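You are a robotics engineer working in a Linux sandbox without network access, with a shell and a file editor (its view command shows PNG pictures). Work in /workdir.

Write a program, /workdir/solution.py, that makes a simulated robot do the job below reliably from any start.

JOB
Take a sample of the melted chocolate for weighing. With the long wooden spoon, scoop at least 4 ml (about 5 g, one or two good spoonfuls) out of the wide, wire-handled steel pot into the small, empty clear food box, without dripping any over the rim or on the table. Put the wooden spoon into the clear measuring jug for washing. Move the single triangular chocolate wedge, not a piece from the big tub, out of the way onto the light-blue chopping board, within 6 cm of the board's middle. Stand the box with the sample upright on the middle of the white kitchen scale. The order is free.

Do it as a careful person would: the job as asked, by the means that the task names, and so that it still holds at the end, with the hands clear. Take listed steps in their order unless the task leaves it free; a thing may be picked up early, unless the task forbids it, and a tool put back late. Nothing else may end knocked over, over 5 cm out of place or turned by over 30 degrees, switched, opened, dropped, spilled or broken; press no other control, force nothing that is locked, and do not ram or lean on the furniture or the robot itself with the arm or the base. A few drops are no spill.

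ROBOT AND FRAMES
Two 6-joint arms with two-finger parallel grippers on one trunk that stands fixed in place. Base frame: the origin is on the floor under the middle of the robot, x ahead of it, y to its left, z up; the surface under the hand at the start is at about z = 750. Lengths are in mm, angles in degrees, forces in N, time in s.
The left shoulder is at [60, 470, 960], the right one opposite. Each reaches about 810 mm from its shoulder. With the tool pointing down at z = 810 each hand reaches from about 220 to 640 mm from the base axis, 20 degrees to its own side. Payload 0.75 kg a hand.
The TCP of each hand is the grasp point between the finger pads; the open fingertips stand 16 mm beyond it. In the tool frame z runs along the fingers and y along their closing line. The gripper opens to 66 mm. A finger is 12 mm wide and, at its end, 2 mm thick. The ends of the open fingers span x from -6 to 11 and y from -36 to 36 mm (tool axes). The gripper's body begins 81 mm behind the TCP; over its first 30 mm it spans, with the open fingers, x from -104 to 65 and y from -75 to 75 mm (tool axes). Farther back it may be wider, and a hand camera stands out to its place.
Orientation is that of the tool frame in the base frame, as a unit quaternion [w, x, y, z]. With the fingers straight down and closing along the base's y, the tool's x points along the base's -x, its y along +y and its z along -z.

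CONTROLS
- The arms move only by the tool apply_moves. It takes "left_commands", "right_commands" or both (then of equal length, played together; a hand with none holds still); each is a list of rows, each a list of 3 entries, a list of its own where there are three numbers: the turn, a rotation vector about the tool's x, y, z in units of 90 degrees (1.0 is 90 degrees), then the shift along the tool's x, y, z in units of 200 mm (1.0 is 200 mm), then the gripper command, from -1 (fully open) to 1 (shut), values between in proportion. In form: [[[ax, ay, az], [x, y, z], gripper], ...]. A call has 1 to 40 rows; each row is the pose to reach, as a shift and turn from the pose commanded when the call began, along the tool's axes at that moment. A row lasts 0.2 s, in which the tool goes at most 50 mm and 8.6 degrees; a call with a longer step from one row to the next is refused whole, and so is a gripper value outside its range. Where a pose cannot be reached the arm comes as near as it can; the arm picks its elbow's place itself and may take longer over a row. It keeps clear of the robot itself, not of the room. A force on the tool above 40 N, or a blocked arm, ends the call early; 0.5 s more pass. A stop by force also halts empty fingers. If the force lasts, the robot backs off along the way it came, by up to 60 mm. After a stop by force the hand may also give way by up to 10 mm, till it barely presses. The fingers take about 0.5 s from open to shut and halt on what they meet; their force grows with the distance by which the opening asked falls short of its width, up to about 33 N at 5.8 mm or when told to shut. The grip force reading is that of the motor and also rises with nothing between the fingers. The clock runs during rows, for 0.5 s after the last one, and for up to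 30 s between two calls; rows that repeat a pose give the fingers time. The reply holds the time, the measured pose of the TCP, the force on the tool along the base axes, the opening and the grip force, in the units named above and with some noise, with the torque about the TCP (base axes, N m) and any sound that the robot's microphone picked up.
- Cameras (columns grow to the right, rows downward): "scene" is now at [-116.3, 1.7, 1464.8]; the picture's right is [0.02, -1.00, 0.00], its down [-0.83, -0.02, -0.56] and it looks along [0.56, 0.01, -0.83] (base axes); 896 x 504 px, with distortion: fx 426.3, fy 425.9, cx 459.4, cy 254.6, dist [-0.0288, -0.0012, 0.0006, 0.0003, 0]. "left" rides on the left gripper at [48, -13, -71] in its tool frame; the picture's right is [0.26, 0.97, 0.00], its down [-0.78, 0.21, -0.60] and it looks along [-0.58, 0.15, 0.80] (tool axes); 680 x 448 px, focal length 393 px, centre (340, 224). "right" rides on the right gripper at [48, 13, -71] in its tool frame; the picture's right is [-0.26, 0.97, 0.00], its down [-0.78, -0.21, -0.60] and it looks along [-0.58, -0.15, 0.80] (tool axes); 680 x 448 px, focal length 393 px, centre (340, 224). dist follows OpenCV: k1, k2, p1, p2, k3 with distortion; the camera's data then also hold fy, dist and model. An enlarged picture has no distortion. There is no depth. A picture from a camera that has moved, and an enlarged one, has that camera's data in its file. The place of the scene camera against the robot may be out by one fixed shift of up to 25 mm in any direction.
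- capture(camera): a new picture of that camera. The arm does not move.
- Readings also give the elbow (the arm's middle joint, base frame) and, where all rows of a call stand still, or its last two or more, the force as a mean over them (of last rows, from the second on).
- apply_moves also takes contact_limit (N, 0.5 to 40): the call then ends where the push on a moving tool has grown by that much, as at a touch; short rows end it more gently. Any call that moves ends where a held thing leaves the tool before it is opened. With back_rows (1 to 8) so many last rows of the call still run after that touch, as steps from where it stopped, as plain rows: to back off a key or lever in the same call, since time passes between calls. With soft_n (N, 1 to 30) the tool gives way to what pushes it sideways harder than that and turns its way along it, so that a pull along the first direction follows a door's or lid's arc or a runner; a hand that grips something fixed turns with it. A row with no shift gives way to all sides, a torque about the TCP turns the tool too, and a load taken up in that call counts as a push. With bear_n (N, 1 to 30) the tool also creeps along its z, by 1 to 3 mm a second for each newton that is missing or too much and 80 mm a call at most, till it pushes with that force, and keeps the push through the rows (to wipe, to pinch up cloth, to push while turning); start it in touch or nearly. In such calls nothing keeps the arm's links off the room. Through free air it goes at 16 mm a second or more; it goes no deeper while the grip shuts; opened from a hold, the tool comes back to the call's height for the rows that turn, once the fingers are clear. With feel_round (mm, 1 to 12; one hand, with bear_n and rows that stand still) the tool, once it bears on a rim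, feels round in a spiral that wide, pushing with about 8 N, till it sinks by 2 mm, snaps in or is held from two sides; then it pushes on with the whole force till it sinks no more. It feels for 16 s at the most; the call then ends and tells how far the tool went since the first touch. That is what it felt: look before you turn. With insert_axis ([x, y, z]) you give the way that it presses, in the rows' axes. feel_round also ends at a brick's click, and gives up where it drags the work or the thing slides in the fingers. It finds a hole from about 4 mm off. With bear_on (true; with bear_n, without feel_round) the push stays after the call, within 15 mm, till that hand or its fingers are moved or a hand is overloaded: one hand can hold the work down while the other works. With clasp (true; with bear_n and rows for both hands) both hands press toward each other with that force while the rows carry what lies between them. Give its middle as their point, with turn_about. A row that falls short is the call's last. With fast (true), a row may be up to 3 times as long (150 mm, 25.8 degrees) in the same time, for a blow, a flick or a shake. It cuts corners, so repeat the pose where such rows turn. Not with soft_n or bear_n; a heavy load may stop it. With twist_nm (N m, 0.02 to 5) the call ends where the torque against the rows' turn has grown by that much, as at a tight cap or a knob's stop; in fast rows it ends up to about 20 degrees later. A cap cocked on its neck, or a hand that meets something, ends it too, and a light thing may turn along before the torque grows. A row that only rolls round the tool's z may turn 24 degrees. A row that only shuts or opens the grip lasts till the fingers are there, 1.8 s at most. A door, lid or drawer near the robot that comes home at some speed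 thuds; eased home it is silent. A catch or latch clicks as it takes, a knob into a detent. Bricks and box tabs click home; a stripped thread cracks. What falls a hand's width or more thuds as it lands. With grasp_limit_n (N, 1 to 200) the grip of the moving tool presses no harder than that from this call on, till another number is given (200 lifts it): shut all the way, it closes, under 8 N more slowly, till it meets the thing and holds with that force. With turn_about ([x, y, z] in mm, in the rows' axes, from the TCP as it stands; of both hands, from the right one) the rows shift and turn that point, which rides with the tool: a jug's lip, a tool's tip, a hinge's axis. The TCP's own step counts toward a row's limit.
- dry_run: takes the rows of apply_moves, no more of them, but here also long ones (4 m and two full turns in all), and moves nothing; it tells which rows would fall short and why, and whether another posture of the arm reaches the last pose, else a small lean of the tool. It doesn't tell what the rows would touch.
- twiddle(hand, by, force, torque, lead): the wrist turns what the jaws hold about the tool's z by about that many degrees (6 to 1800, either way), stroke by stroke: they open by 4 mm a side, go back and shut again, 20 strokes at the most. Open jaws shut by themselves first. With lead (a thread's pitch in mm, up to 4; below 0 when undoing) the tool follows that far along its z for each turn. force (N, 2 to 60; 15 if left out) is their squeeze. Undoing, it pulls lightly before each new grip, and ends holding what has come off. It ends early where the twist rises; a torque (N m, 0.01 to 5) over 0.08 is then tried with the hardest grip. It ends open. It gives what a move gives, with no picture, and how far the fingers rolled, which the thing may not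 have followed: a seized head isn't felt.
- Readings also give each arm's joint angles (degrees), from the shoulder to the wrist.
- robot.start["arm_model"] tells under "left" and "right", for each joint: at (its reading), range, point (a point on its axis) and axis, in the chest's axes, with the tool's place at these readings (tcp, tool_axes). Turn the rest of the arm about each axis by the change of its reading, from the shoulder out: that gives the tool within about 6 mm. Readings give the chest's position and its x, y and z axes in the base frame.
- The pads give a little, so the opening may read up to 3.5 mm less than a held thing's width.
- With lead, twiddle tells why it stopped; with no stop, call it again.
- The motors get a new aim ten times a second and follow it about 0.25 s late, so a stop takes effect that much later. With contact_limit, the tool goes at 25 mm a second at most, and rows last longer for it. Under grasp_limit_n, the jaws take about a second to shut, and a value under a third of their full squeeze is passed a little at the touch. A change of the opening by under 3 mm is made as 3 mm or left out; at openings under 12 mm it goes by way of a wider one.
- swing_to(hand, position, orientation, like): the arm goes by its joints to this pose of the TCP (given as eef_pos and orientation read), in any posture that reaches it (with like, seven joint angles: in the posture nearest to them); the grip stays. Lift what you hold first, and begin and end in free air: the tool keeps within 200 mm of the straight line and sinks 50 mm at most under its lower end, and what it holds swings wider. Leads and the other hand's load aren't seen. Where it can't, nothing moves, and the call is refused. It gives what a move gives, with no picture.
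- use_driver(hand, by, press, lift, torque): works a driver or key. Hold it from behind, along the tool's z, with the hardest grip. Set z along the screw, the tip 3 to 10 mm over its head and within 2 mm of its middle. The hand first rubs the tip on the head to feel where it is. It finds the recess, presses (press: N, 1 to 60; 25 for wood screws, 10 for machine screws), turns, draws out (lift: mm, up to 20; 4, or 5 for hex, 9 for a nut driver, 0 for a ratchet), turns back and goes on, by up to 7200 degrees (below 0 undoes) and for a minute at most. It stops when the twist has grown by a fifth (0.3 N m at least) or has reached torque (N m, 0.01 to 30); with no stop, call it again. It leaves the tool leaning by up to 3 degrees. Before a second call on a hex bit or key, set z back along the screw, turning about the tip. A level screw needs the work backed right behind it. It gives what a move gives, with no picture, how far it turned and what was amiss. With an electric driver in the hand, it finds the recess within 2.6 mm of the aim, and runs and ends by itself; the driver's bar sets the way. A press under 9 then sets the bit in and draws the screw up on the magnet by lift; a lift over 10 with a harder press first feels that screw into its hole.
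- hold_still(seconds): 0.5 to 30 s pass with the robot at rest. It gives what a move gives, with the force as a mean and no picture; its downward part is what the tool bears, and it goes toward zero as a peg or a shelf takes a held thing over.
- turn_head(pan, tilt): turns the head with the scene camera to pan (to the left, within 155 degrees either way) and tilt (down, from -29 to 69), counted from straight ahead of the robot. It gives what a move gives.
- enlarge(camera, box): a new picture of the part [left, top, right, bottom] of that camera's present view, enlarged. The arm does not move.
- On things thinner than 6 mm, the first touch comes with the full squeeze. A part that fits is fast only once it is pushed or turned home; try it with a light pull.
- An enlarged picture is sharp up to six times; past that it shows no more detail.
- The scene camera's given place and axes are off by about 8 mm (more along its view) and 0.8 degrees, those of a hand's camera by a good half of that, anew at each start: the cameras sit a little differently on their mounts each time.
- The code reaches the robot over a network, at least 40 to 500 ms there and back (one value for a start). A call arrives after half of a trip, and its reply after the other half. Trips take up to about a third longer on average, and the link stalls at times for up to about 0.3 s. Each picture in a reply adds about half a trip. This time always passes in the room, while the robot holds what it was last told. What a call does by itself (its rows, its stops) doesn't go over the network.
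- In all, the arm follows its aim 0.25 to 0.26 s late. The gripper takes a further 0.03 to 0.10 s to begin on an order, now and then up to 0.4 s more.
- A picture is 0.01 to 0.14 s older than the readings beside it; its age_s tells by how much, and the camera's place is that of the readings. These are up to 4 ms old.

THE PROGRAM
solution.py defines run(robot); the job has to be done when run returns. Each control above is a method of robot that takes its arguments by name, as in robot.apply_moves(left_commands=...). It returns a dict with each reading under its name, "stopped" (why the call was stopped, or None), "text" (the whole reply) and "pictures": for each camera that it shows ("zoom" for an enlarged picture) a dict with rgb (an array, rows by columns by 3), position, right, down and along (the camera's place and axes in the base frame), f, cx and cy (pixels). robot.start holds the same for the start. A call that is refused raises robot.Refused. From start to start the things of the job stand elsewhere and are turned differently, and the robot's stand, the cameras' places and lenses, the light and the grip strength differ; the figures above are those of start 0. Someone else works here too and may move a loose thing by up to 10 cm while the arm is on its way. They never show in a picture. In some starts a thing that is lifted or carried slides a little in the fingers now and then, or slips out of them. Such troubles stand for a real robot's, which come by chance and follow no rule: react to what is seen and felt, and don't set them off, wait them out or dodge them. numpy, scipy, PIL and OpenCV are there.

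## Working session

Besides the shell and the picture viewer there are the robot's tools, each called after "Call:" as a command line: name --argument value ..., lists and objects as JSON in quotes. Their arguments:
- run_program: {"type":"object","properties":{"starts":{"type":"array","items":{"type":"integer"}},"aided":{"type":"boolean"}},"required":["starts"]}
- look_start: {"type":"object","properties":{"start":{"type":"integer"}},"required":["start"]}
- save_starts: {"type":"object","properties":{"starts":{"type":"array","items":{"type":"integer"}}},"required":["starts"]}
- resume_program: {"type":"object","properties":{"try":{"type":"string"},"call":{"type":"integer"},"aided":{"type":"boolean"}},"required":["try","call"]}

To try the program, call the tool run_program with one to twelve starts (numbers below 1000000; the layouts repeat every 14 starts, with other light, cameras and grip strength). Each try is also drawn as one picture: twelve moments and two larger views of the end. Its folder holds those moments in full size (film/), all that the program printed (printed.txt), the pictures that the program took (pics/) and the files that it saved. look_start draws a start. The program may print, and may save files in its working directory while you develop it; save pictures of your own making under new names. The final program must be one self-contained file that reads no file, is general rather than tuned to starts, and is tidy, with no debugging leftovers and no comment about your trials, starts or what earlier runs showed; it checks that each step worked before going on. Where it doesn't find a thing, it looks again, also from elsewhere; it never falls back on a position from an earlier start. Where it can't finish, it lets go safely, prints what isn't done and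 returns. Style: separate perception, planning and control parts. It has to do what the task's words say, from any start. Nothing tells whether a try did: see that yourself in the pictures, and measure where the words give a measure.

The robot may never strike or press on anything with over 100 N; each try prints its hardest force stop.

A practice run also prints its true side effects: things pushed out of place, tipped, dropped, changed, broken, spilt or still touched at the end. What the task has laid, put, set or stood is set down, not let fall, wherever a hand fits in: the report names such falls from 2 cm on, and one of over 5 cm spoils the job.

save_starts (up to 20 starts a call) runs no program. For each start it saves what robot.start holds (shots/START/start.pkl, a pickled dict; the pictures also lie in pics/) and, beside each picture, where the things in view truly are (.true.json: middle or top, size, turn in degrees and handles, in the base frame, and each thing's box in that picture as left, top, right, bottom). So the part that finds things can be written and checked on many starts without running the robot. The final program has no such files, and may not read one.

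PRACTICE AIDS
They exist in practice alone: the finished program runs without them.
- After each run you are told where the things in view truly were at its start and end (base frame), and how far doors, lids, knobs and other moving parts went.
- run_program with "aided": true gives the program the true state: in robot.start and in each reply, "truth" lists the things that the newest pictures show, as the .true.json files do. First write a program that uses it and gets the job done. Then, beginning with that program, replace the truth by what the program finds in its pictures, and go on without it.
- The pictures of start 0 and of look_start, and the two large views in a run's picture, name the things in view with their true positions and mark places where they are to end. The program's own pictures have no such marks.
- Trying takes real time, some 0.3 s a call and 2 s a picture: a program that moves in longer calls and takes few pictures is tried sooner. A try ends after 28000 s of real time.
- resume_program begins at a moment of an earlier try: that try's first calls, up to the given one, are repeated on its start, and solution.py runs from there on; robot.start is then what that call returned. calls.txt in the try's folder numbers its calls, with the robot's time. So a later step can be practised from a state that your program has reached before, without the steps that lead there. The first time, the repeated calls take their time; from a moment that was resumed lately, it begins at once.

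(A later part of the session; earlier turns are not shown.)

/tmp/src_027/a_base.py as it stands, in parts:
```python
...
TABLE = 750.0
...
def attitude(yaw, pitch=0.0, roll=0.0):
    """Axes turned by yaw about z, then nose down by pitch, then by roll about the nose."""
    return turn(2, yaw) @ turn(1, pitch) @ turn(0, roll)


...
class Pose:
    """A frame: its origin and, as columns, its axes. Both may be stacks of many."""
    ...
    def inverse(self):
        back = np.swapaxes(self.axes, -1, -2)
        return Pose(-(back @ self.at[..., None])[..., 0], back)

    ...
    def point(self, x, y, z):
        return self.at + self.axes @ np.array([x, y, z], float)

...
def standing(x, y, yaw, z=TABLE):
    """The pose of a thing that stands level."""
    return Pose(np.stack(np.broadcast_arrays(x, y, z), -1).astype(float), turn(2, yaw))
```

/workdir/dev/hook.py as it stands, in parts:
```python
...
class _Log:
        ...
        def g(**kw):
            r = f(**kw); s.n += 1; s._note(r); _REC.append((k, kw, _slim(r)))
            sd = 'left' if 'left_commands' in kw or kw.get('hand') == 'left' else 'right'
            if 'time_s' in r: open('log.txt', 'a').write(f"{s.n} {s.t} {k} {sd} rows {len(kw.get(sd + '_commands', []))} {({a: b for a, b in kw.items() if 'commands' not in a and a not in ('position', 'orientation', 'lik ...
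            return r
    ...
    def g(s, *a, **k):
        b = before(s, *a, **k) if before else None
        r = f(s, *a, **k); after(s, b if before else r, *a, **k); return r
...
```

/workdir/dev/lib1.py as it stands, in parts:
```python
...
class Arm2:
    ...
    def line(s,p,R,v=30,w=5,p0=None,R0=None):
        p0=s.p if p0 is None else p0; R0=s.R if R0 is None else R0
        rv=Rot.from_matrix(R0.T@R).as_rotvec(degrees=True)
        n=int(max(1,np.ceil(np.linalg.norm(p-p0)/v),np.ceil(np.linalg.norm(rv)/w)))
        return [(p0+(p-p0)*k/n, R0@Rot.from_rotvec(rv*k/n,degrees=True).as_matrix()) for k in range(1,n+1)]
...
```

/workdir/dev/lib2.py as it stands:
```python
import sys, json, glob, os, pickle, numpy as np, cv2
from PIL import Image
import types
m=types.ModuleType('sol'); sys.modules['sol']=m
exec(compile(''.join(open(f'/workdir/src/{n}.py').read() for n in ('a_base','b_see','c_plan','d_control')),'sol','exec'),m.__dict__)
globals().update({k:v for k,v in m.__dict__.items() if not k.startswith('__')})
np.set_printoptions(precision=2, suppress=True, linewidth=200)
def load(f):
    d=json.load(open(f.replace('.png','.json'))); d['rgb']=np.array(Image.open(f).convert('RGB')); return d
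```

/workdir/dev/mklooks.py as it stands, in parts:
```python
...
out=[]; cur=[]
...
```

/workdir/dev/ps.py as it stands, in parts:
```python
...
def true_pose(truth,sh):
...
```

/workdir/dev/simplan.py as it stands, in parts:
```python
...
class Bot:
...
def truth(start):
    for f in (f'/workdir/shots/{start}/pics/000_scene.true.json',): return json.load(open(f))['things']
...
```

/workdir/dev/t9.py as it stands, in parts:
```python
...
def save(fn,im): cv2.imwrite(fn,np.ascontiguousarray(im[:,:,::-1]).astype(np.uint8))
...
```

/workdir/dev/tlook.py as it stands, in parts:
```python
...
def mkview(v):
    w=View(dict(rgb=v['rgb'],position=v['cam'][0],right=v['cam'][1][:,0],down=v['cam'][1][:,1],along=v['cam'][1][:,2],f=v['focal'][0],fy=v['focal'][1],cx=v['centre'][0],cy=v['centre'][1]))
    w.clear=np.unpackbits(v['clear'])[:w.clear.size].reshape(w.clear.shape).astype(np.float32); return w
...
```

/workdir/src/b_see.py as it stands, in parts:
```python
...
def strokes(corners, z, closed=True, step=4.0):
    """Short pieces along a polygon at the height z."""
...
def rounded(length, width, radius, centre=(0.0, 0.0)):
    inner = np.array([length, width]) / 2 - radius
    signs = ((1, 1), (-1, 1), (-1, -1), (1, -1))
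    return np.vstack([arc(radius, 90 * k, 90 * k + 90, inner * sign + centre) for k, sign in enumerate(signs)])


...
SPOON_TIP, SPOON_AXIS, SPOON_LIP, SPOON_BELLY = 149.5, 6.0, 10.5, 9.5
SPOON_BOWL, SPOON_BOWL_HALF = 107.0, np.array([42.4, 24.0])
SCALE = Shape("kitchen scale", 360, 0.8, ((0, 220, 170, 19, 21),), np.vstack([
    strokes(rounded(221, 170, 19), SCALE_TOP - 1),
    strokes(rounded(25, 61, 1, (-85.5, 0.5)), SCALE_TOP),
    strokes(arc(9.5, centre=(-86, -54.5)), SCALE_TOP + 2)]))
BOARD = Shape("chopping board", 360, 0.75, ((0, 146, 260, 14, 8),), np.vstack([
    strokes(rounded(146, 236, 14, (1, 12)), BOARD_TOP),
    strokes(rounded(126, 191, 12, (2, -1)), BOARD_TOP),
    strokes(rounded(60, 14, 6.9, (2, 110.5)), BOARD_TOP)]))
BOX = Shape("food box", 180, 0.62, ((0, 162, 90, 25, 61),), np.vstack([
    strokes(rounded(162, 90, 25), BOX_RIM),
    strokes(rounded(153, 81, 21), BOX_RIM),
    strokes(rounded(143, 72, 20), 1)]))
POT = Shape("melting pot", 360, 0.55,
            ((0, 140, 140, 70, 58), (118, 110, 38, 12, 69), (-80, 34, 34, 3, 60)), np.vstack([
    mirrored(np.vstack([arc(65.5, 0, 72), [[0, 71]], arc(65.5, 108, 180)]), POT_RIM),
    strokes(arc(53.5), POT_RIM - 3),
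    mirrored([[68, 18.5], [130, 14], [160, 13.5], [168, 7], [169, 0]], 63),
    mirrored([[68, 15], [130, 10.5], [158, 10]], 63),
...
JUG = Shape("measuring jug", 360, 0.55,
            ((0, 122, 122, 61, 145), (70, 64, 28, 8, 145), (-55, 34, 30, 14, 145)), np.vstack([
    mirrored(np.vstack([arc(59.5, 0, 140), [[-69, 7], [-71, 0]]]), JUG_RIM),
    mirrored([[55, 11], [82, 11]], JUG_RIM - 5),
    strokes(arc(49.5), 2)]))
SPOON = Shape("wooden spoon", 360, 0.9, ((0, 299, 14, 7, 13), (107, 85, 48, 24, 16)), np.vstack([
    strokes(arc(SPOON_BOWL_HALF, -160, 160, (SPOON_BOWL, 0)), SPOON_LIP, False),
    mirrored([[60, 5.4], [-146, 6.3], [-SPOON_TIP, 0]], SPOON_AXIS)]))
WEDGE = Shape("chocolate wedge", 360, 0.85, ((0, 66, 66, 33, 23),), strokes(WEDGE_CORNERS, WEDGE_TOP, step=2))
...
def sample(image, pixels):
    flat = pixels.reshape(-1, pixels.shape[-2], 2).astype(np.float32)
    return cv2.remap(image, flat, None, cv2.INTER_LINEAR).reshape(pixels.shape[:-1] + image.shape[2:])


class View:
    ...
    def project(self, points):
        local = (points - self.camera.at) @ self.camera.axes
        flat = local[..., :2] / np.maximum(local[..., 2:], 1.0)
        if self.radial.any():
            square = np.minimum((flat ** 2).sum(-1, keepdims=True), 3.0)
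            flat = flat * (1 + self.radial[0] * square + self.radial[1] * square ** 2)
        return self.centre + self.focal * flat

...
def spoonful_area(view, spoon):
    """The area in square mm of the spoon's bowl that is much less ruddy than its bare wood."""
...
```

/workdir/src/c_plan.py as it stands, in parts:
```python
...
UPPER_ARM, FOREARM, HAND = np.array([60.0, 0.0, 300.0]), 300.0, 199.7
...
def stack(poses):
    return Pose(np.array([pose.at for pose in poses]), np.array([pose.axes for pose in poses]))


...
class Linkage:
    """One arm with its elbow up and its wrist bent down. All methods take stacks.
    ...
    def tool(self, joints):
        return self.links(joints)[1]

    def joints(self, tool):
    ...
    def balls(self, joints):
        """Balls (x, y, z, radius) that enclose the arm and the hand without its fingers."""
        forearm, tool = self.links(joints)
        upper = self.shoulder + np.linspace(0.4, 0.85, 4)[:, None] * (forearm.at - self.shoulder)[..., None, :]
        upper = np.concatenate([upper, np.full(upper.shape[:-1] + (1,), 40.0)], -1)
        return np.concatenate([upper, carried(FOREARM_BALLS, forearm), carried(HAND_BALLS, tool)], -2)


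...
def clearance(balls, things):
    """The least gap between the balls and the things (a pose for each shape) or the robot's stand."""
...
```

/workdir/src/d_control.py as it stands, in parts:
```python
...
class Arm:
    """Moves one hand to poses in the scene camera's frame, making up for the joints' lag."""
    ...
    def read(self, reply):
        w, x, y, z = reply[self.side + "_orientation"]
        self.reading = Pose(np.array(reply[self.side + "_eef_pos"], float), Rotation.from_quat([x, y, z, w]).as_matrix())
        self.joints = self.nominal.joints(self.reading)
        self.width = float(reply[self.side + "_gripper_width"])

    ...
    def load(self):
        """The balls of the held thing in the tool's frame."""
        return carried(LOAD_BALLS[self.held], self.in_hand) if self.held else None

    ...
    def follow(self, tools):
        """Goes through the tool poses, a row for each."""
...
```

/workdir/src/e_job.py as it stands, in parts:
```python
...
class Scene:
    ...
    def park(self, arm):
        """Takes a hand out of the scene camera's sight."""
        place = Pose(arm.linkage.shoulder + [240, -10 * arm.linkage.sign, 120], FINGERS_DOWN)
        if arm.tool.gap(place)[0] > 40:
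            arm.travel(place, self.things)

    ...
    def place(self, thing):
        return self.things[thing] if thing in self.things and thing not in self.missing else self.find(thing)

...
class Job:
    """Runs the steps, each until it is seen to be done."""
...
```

```bash
cd /workdir; cat > dev/stress.py <<'EOF'
"""random moves and slides through the planning, with a perfect robot and perfect sight"""
exec(open('/workdir/dev/simplan.py').read().split("def dry")[0])
import traceback,collections
def outline(th,pose):
    P=[]
    for m,l,w,r,h in th.solids: P.append(strokes(rounded(l,w,min(r,w/2-.1),(m,0)),4,step=6)[:,0])
    P=np.vstack(P); return np.c_[pose.place(P),np.zeros(len(P))]
def gap_to(th,pose,things):
    b=outline(th,pose); b[:,2]=TABLE+4
    o={k:v for k,v in things.items() if k is not th and k is not WEDGE}
    if th is WEDGE: return 9
    return clearance(b,o)
def shuffle(things,th,rng,far,turned):
    for _ in range(200):
        d=rng.uniform(.3,1)*far; a=rng.uniform(0,360); p=things[th]; at=p.at+attitude(a)@[d,0,0]
        new=standing(at[0],at[1],p.yaw+rng.uniform(-turned,turned),p.at[2])
        if th is WEDGE and np.any(np.abs(things[SCALE].inverse().point(*at)[:2])>[85,60]): continue
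        if gap_to(th,new,things)>4: things[th]=new; return
def case(seed,mode):
    rng=np.random.default_rng(seed); T=truth(seed%14); things={sh:true_pose(T,sh) for sh in(SCALE,BOARD,BOX,POT,JUG,SPOON,WEDGE)}
    moved='-'
    if mode=='one':
        th=[SPOON,SPOON,SPOON,BOX,POT,JUG,WEDGE][rng.integers(7)]; shuffle(things,th,rng,100,15); moved=th.name[-5:]
    elif mode=='all':
        for th in (SPOON,BOX,POT,JUG,WEDGE): shuffle(things,th,rng,50,25)
    return things,moved,rng
def dry(seed,mode,verbose=False):
    things,moved,rng=case(seed,mode); b=Bot(); j=Job(b); sc=j.scene; P,S=j.porter,j.sampler; sc.things.update(things); G=[None]; out=[]; worst={'lee':(99,''),'gap':(99,'')}; step=['']
    sc.find=lambda t:sc.things[t]; sc.check_still=lambda *a,**k:None; sc.align=lambda *a:None; sc.eyes.set_up_side=lambda *a:None
    looks=[0]; when=rng.integers(1,8); slide=rng.choice([0,rng.uniform(-9,-3),rng.uniform(3,12)]); when=max(when,3) if slide<0 else when
    def look(*a):
        looks[0]+=1
        if looks[0]==1: S.arm.belief.state[9:]+=rng.normal(size=6)*[1,0,.5,3,1.5,.7]
        if looks[0]==when: S.arm.belief.state[13]+=slide
    S.look_at_spoon=look; loads=iter([0,2000,2000,2000,2000]) if rng.random()<.6 else iter([2000]*9)
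    sc.eyes.area=lambda *a:None; sc.eyes.from_hand_among=lambda *a:(None,None); globals()['puddle_area']=lambda *a:0; globals()['spoonful_area']=lambda *a:next(loads)
    Arm.touch_down=lambda s,f:s.follow([sc.things[SPOON]@G[0].tool]); Arm.ease_off=lambda s:None; Arm.observe=lambda *a:None
    am=b.apply_moves
    def moves(**kw):
        n=len(b.trace); r=am(**kw); k=b.trace[-1][0]; L=Linkage(k); tl=stack([p for _,p in b.trace[n:]]); q=L.joints(tl)
        who=' '.join(f.name for f in traceback.extract_stack() if f.name in('approach','take','put','set_down','scoop','pour','spoon_to_jug','take_spoon','park','watch_from_side','go_over_pot','move_wedge','weigh_box'))
        lee=min(126-q[:,4].max(),70-q[:,1].max(),q[:,2].min()-2,(L.span-np.linalg.norm(tl.at-HAND*tl.axes[...,2]-L.shoulder,axis=-1).max())/2,175-np.abs(q[:,[3,5]]).max(),q[:,4].min()-2)
        gap=clearance(L.balls(q),sc.things)
        for key,v in(('lee',lee),('gap',gap)):
            if v<worst[key][0]: worst[key]=(round(float(v),1),who)
        return r
    b.apply_moves=moves
    def wrap_take(h):
        tk=h.take
        def take(th,g):
            G[0]=g; b.hold={WEDGE:48,SPOON:11,BOX:3}[th]; tk(th,g); z=g.tool.axes[:,2]
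            if th is SPOON: out.append(f"[{g.tool.at[0]:.0f} z{z[0]:.2f},{z[1]:.2f}]")
        h.take=take
    wrap_take(P); wrap_take(S); sc.park(sc.left); sc.park(sc.right); fail=None; t0=time.time()
    for f in (P.move_wedge,lambda:sc.park(sc.left),S.add_spoonful,S.spoon_to_jug,lambda:sc.park(sc.right),lambda:sc.park(sc.left),P.weigh_box,lambda:sc.park(sc.left)):
        try: f()
        except Trouble as e:
            fail=f"{e} <{' '.join(x.name for x in traceback.extract_tb(sys.exc_info()[2])[1:] if x.name not in('easiest','take'))}>"; break
    pos=' '.join(f"{t.name[-3:]}({things[t].at[0]:.0f},{things[t].at[1]:.0f},{things[t].yaw:.0f})" for t in(SPOON,POT,JUG,BOX))
    return dict(seed=seed,moved=moved,slide=round(float(slide)),when=int(when),fail=fail,worst=worst,pos=pos,out=out,job=j if verbose else None,cpu=time.time()-t0)
def _d(a): return dry(*a)
if __name__=='__main__':
    import multiprocessing as mp
    mode,n=sys.argv[1],int(sys.argv[2]); first=int(sys.argv[3]) if len(sys.argv)>3 else 0
    R=mp.Pool(2).map(_d,[(s,mode) for s in range(first,first+n)],4); pickle.dump(R,open(f'/tmp/stress_{mode}.pkl','wb'))
    C=collections.defaultdict(list)
    for r in R:
        if r['fail']: C['FAIL '+r['fail']].append(r)
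        else:
            if r['worst']['lee'][0]<0: C['limit '+r['worst']['lee'][1]].append(r)
            if r['worst']['gap'][0]<0: C['touch '+r['worst']['gap'][1]].append(r)
    print(mode,n,'cases; max cpu',round(max(r['cpu'] for r in R)),'shifts',sum(len(r['out'])>1 for r in R))
    for k,v in sorted(C.items(),key=lambda kv:-len(kv[1])): print(len(v),k,' '.join(f"{r['seed']}:{r['moved'][-3:]}/{r['slide']}"+('' if r['fail'] else f"({min(r['worst']['lee'][0],r['worst']['gap'][0]):.0f})") for r in v[:9]))
EOF
export OMP_NUM_THREADS=1 OPENBLAS_NUM_THREADS=1; time python3 dev/stress.py none 84; time python3 dev/stress.py one 280
```

```text
none 84 cases; max cpu 2 shifts 0
1 FAIL no free way to the jug <spoon_to_jug> 73:-/-7
one 280 cases; max cpu 3 shifts 44
6 FAIL no free way to free the spoon <add_spoonful take_spoon spoon_shift> 9:oon/4 116:oon/9 121:oon/0 130:jug/9 141:oon/0 158:oon/0
6 FAIL no free way to take the spoon <add_spoonful take_spoon> 12:pot/5 41:pot/6 153:pot/-7 209:pot/11 253:pot/9 279:pot/6
5 FAIL no free way to the jug <spoon_to_jug> 3:jug/-8 78:jug/-7 115:pot/-9 182:jug/-4 241:box/-8
4 FAIL no free way to move the hand <add_spoonful take_spoon approach travel free_way> 34:oon/0 54:oon/11 176:oon/-4 180:oon/11
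3 FAIL no free way to the pot <add_spoonful go_over_pot> 131:box/-9 150:box/-5 163:box/-8
1 FAIL no free way to the pot <add_spoonful fill_spoon scoop go_over_pot> 135:box/-8
real	0m54.:00s
user	1m44.901s
sys	0m0.151s

real	3m5.945s
user	6m4.581s
sys	0m0.273s
```

```bash
cd /workdir; python3 - <<'EOF' | head -30
import pickle,glob,numpy as np
N=('wooden spoon','melting pot','food box','measuring jug','chocolate wedge','chopping board','kitchen scale')
runs=0
for d in sorted(glob.glob('runs/02[2-9]_start*')):
    try: st,calls=pickle.load(open(d+'/calls.pkl','rb'))
    except Exception: continue
    last={}; runs+=1
    for i,(k,kw,r) in enumerate([('s',{},st)]+calls):
        for t in r.get('truth',[]) or []:
            if 'centre' not in t or t['name'] not in N: continue
            n=t['name']; c=np.array(t['centre'])
            if n in last:
                c0,y0,i0=last[n]
                if np.linalg.norm((c-c0)[:2])>8 and abs(c[2]-c0[2])<2 and c[2]<825 and (n!='wooden spoon' or c[2]<762) and (n!='chocolate wedge' or c[2]<781) and (n!='food box' or c[2]<783):
                    print(d[5:],n,c0,c,round(np.linalg.norm(c-c0)),y0,t.get('yaw'),'call',i0,i)
            last[n]=(c,t.get('yaw'),i)
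print(runs,'runs')
EOF
sed -n 3,12p runs/029_start47/say.txt | cut -c1-220; awk '$1>=17 && $1<=23' runs/029_start47/log.txt | cut -c1-160
```

```text
027_start28 wooden spoon [ 370. -239.  758.] [ 337. -261.  758.] 40 1.0 2.0 call 53 54
027_start34 wooden spoon [ 258. -159.  758.] [ 253. -106.  758.] 53 -98.0 -98.0 call 40 41
027_start34 wooden spoon [ 253. -106.  758.] [249. -71. 758.] 35 -98.0 -99.0 call 41 42
027_start36 chocolate wedge [431. 293. 779.] [456. 319. 779.] 36 -90.0 -137.0 call 17 18
027_start39 chocolate wedge [602. 217. 769.] [590. 229. 769.] 17 15.0 16.0 call 27 28
027_start39 chopping board [608. 225. 754.] [596. 237. 754.] 17 -93.0 -93.0 call 27 28
028_start28 wooden spoon [ 369. -234.  758.] [ 349. -249.  758.] 25 1.0 2.0 call 56 57
028_start29 wooden spoon [ 421. -182.  758.] [ 397. -192.  758.] 26 0.0 1.0 call 60 61
029_start40 wooden spoon [ 275. -132.  758.] [240. -85. 758.] 59 -95.0 -96.0 call 45 46
029_start40 wooden spoon [240. -85. 758.] [229. -70. 758.] 19 -96.0 -98.0 call 46 47
029_start47 chocolate wedge [381. 293. 779.] [367. 285. 780.] 16 -90.0 -116.0 call 20 21
26 runs
[10 11s] find chopping board [636.5 204.2 750. ] -4 
[11 11s] find chocolate wedge [405.  291.9 768. ] 0 ([381.0, 293.0, 779.0], -90.0, 0)
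[14 26s] align left chocolate wedge [1.06, 1.02] tool-read [25.9 -6.3  0.6] [ 0.7 -1.3 -1.3]
[17 30s] align left chocolate wedge [1.1, 0.98] tool-read [25.7 -7.1  0.4] [ 0.9 -1.1 -1.4]
[19 32s] align left chocolate wedge [1.09, 0.94] tool-read [25.2 -7.6  0.5] [ 0.9 -1.  -1.4]
[21 37s] took chocolate wedge w 30.9 q [ 34.  17. 129. -25.  20.  54.] tool in thing [-4.  -7.2 23.3] z [0.31, -0.02, -0.95] ([367.0, 285.0, 780.0], -116.0, 1)
[29 49s] set down [625.6 209.2 758. ] was ([581.0, 198.0, 799.0], -116.0, 2)
[31 55s] find chopping board [636.4 204.2 750. ] -4 ([608.0, 225.0, 754.0], -93.0, 0)
[32 55s] find chocolate wedge [613.5 199.9 758. ] -26 ([584.0, 200.0, 769.0], -117.0, 0)
[36 60s] side [0.81, 0.87]
18 32.2 apply_moves left rows 4 {} p [366.0, 292.6, 822.1] F [1.7, -1.3, 6.7] w 66.0 0.0  | 
20 34.9 apply_moves left rows 6 {} p [377.5, 291.8, 791.3] F [-7.3, 5.3, 4.9] w 66.0 0.2  | 
21 36.6 apply_moves left rows 4 {} p [379.5, 291.5, 791.1] F [-4.8, 1.7, 5.6] w 30.9 26.6  | 
22 38.0 apply_moves left rows 3 {} p [378.2, 291.8, 811.8] F [0.1, 1.0, -10.9] w 30.8 26.2  | 
23 41.3 apply_moves left rows 13 {} p [593.1, 204.5, 810.0] F [-20.3, 10.0, 1.9] w 30.8 26.3  | 
```

```bash
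cd /workdir; cat > dev/showcase.py <<'EOF'
exec(open('/workdir/dev/stress.py').read().split("if __name__=='__main__':\n    import multi")[0])
from PIL import Image,ImageDraw
mode=sys.argv[1]; ims=[]
for s in map(int,sys.argv[2:]):
    th,moved,_=case(s,mode); im=Image.new('RGB',(400,300),'white'); d=ImageDraw.Draw(im); f=lambda p:(200-(p[1]+100)*.5,290-(p[0]-150)*.5)
    for t,p in th.items():
        for m,l,w,r,h in t.solids: d.polygon([f(q) for q in p.place(np.c_[rounded(l,w,min(r,w/2-.1),(m,0)),np.zeros(len(rounded(l,w,1)))])],outline='red' if t is SPOON else 'black')
    d.line([f((188,400)),f((188,-600))],fill='blue'); d.ellipse([395-20,285-10,395,295],outline='green'); d.text((3,3),f'{s} {moved}',fill='black'); ims.append(np.array(im))
while len(ims)%4: ims.append(ims[0]*0+255)
Image.fromarray(np.vstack([np.hstack(ims[i:i+4]) for i in range(0,len(ims),4)])).save('/tmp/m.png')
EOF
python3 dev/showcase.py one 9 116 121 141 158 130 34 54 12 41 153 209
```

```text
(no output)
```

View /tmp/m.png

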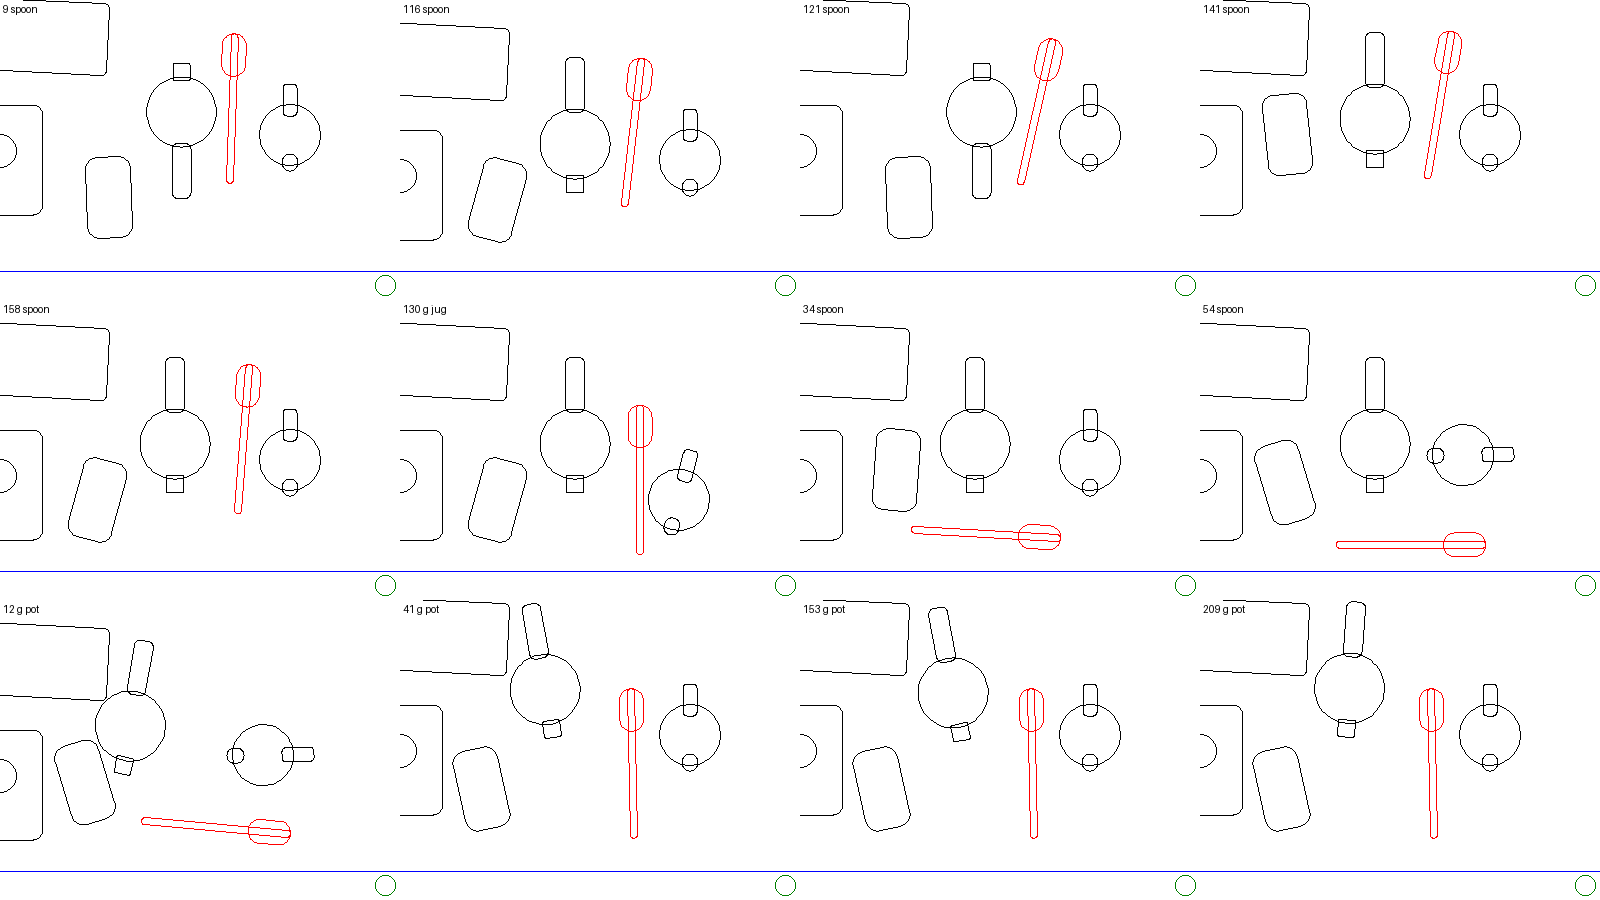

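```bash
cd /workdir; cat dev/mklooks.py | head -40; sed -n 1,30p dev/tlook.py; ls data | grep looks | tr '\n' ' '
```

```text
"""usage: mklooks.py rundir ; replays the run's own program and saves every look at the held spoon"""
import sys,os,types,pickle,numpy as np
sys.path.insert(0,'/workdir/dev'); from replay import Replay,Diverged
d=os.path.abspath(sys.argv[1]); src=open(d+'/solution.py').read()
w='/tmp/rp_'+os.path.basename(d); os.makedirs(w,exist_ok=True); os.chdir(w); os.system('rm -f *')
m=types.ModuleType('x'); sys.modules['x']=m; exec(compile(src,'solution.py','exec'),m.__dict__)
out=[]; cur=[]
def grab(name):
    f=getattr(m.Eyes,name)
    def g(s,*a,**k):
        v=f(s,*a,**k); v.clear0=v.clear.copy(); cur.append(v); return v
    setattr(m.Eyes,name,g)
grab('close_up'); grab('from_side')
cls=m.Sampler; la=cls.look_at_spoon
P=lambda p:(p.at,p.axes)
def look(s,*a,**k):
    arm=s.arm; cur.clear(); rec=dict(tool=P(arm.tool),before=P(arm.tool@arm.in_hand),ok=False)
    try:
        r=la(s,*a,**k); rec['ok']=True; return r
    finally:
        rec.update(after=P(arm.tool@arm.in_hand),tool_after=P(arm.tool),truth=m._L.truth.get('wooden spoon'),n=m._L.n,
          off=(s.things[m.POT].at-m._true_pot())*[1,1,0] if m._L.truth else None,
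          views=[dict(rgb=v.rgb.astype(np.uint8),cam=P(v.camera),focal=v.focal,centre=v.centre,clear=np.packbits(v.clear0>0.5)) for v in cur[:2]])
        out.append(rec)
        if len(sys.argv)>2 and len(out)>=int(sys.argv[2]): raise Diverged('enough')
cls.look_at_spoon=look
try: m.run(Replay(d))
except Diverged as e: print('diverged',e)
except Exception as e: print('err',repr(e))
pickle.dump(out,open('/workdir/data/looks_'+os.path.basename(d)+'.pkl','wb')); print(d,len(out))
exec(open('/workdir/dev/lib2.py').read()); import time
def mkview(v):
    w=View(dict(rgb=v['rgb'],position=v['cam'][0],right=v['cam'][1][:,0],down=v['cam'][1][:,1],along=v['cam'][1][:,2],f=v['focal'][0],fy=v['focal'][1],cx=v['centre'][0],cy=v['centre'][1]))
    w.clear=np.unpackbits(v['clear'])[:w.clear.size].reshape(w.clear.shape).astype(np.float32); return w
def looks(name): return pickle.load(open(f'/workdir/data/looks_{name}.pkl','rb'))
tip=lambda p:p.point(SPOON_TIP,0,6)
tilt=lambda p:np.degrees(np.arccos(p.axes[2,2]))
def slipped(sp,tool,slide,roll,pitch):
    along=sp.axes[:,0]; n=unit(np.cross(along,tool.axes[:,1])); g=sp.point((tool.point(0,0,12)-sp.at)@along,0,6); pv=Pose(g,np.stack([along,np.cross(n,along),n],1))
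    sg=np.sign(n@sp.axes[:,2])
    return pv@Pose(np.array([slide,0,0.]),attitude(0,sg*pitch,roll))@pv.inverse()@sp
if __name__=='__main__':
  for name in sys.argv[1:]:
    for k,r in enumerate(looks(name)):
        if len(r['views'])<2: continue
        vs=[mkview(v) for v in r['views']]; tool=Pose(*r['tool']); b=Pose(*r['before']); a=Pose(*r['after']); out=f"{name[-7:]} {k} true tilt {r['truth']['tilt']}"
        for sp in ((6,5,5,5,4,2),(12,6,6,12,20,3)):
            t0=time.time(); ss=held_spoon(vs,b,tool,sp)
            out+=f" | {time.time()-t0:.1f}s "+' '.join(f"{s.score:.2f}/{s.seen:.2f} t{tilt(s.pose):.0f} d{np.linalg.norm(tip(s.pose)-tip(a)):.0f}" for s in ss)
        print(out,flush=True)
looks_019_start15.pkl looks_021_start14.pkl looks_021_start25.pkl looks_023_start15.pkl looks_024_start25.pkl looks_025_start16.pkl looks_026_start15.pkl looks_027_start28.pkl looks_027_start33.pkl looks_027_start34.pkl looks_027_start36.pkl looks_028_start28.pkl looks_028_start29.pkl looks_028_start30.pkl looks_028_start31.pkl looks_028_start32.pkl looks_028_start35.pkl looks_028_start36.pkl looks_028_start39.pkl 
```

```bash
cd /workdir; export OMP_NUM_THREADS=1 OPENBLAS_NUM_THREADS=1; (for s in 37 38 41; do python3 dev/mklooks.py runs/029_start$s 6; done) & (for s in 29 36 47 48; do python3 dev/mklooks.py runs/029_start$s 8; done); wait
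cat > /tmp/t.py <<'EOF'
exec(open('/workdir/dev/tlook.py').read().split("if __name__")[0])
import glob
for f in sorted(glob.glob('/workdir/data/looks_02[789]*')):
    name=f.split('looks_')[1][:-4]; L=looks(name); out=[]
    for k,r in enumerate(L):
        sp=Pose(*r['after'])
        if k<3 or abs(sp.pitch)>4 or not r['views'] or len(out)>=2: continue
        v=mkview(r['views'][0])
        def rud(x,y):
            red,_,blue=sample(v.rgb,v.project(sp.place(np.stack([x,y,np.full(x.shape,8.0)],-1)))).T; return red-blue
        x,y=np.mgrid[55:SPOON_TIP,-24:25].reshape(2,-1); bowl=np.hypot((x-SPOON_BOWL-3)/SPOON_BOWL_HALF[0],y/SPOON_BOWL_HALF[1])<.9; neck=(x<75)&(abs(y)<4)
        ins=rud(x[bowl],y[bowl]); hx,hy=np.mgrid[-140:75,-3:4].reshape(2,-1).astype(float); h=rud(hx,hy)
        out.append(f"neck {np.median(rud(x[neck],y[neck])):3.0f} b90 {np.percentile(ins,90):3.0f} h75 {np.percentile(h,75):3.0f} h85 {np.percentile(h,85):3.0f} choc {np.median(ins):3.0f} A{spoonful_area(v,sp):5d}")
    print(name[:3],name[-2:],' | '.join(out))
EOF
python3 /tmp/t.py
```

```text
diverged enough
/workdir/runs/029_start37 6
diverged enough
/workdir/runs/029_start29 8
Trouble: no free way to the pot
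Trouble: no free way to the pot
diverged enough
/workdir/runs/029_start38 6
diverged enough
/workdir/runs/029_start36 8
diverged enough
/workdir/runs/029_start41 6
diverged enough
/workdir/runs/029_start47 8
diverged enough
/workdir/runs/029_start48 8
027 28 neck  74 b90  73 h75  61 h85  63 choc  39 A 1954 | neck  77 b90  52 h75  73 h85  75 choc  37 A 1834
027 33 neck  73 b90  58 h75  73 h85  75 choc  39 A 2059 | neck  74 b90  60 h75  74 h85  75 choc  37 A 2020
027 34 neck  78 b90  78 h75  77 h85  79 choc  42 A 1622 | neck  80 b90  81 h75  77 h85  79 choc  43 A 1622
027 36 neck  -7 b90  64 h75  -3 h85  -2 choc  46 A  612 | neck  -7 b90  62 h75  -3 h85  -2 choc  33 A 1820
028 28 neck  74 b90  74 h75  74 h85  75 choc  40 A 1880 | neck  76 b90  76 h75  73 h85  75 choc  37 A 1893
028 29 neck  69 b90  57 h75  68 h85  70 choc  36 A 1614 | neck  70 b90  57 h75  70 h85  71 choc  51 A  102
028 30 neck  74 b90  70 h75  60 h85  72 choc  40 A 1960 | neck  78 b90  77 h75  75 h85  78 choc  41 A 1892
028 31 neck  62 b90  43 h75  55 h85  57 choc  30 A 2128 | neck  64 b90  48 h75  63 h85  64 choc  30 A 2115
028 32 neck  72 b90  66 h75  68 h85  72 choc  40 A 1849 | neck  72 b90  66 h75  65 h85  70 choc  32 A 1927
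028 35 neck  81 b90  78 h75  81 h85  83 choc  41 A 1958 | neck  83 b90  81 h75  82 h85  83 choc  41 A 1915
028 36 neck  66 b90  58 h75  67 h85  68 choc  47 A  210 | neck  66 b90  58 h75  68 h85  69 choc  48 A   28
028 39 neck  64 b90  63 h75  58 h85  63 choc  34 A 1884 | neck   4 b90  49 h75  46 h85  54 choc  28 A 1207
029 29 neck  68 b90  61 h75  68 h85  69 choc  34 A 2094 | neck  70 b90  61 h75  61 h85  69 choc  32 A 1924
029 36 neck  65 b90  64 h75  66 h85  67 choc  48 A    3 | neck  65 b90  64 h75  66 h85  67 choc  34 A 1852
029 37 neck  61 b90  60 h75  61 h85  62 choc  30 A 1826 | neck  70 b90  70 h75  69 h85  71 choc  35 A 1646
029 38 neck  -1 b90  49 h75  63 h85  65 choc  36 A   69 | neck  -2 b90  48 h75  63 h85  65 choc  36 A   60
029 41 neck  62 b90  48 h75  55 h85  62 choc  31 A 2137 | neck  63 b90  45 h75  62 h85  63 choc  26 A 2214
029 47 neck  72 b90  70 h75  71 h85  73 choc  37 A 1950 | neck  75 b90  68 h75  71 h85  73 choc  35 A 1752
029 48 neck  55 b90  55 h75  53 h85  56 choc  28 A 1930 | neck  57 b90  57 h75  54 h85  56 choc  28 A 1757
```

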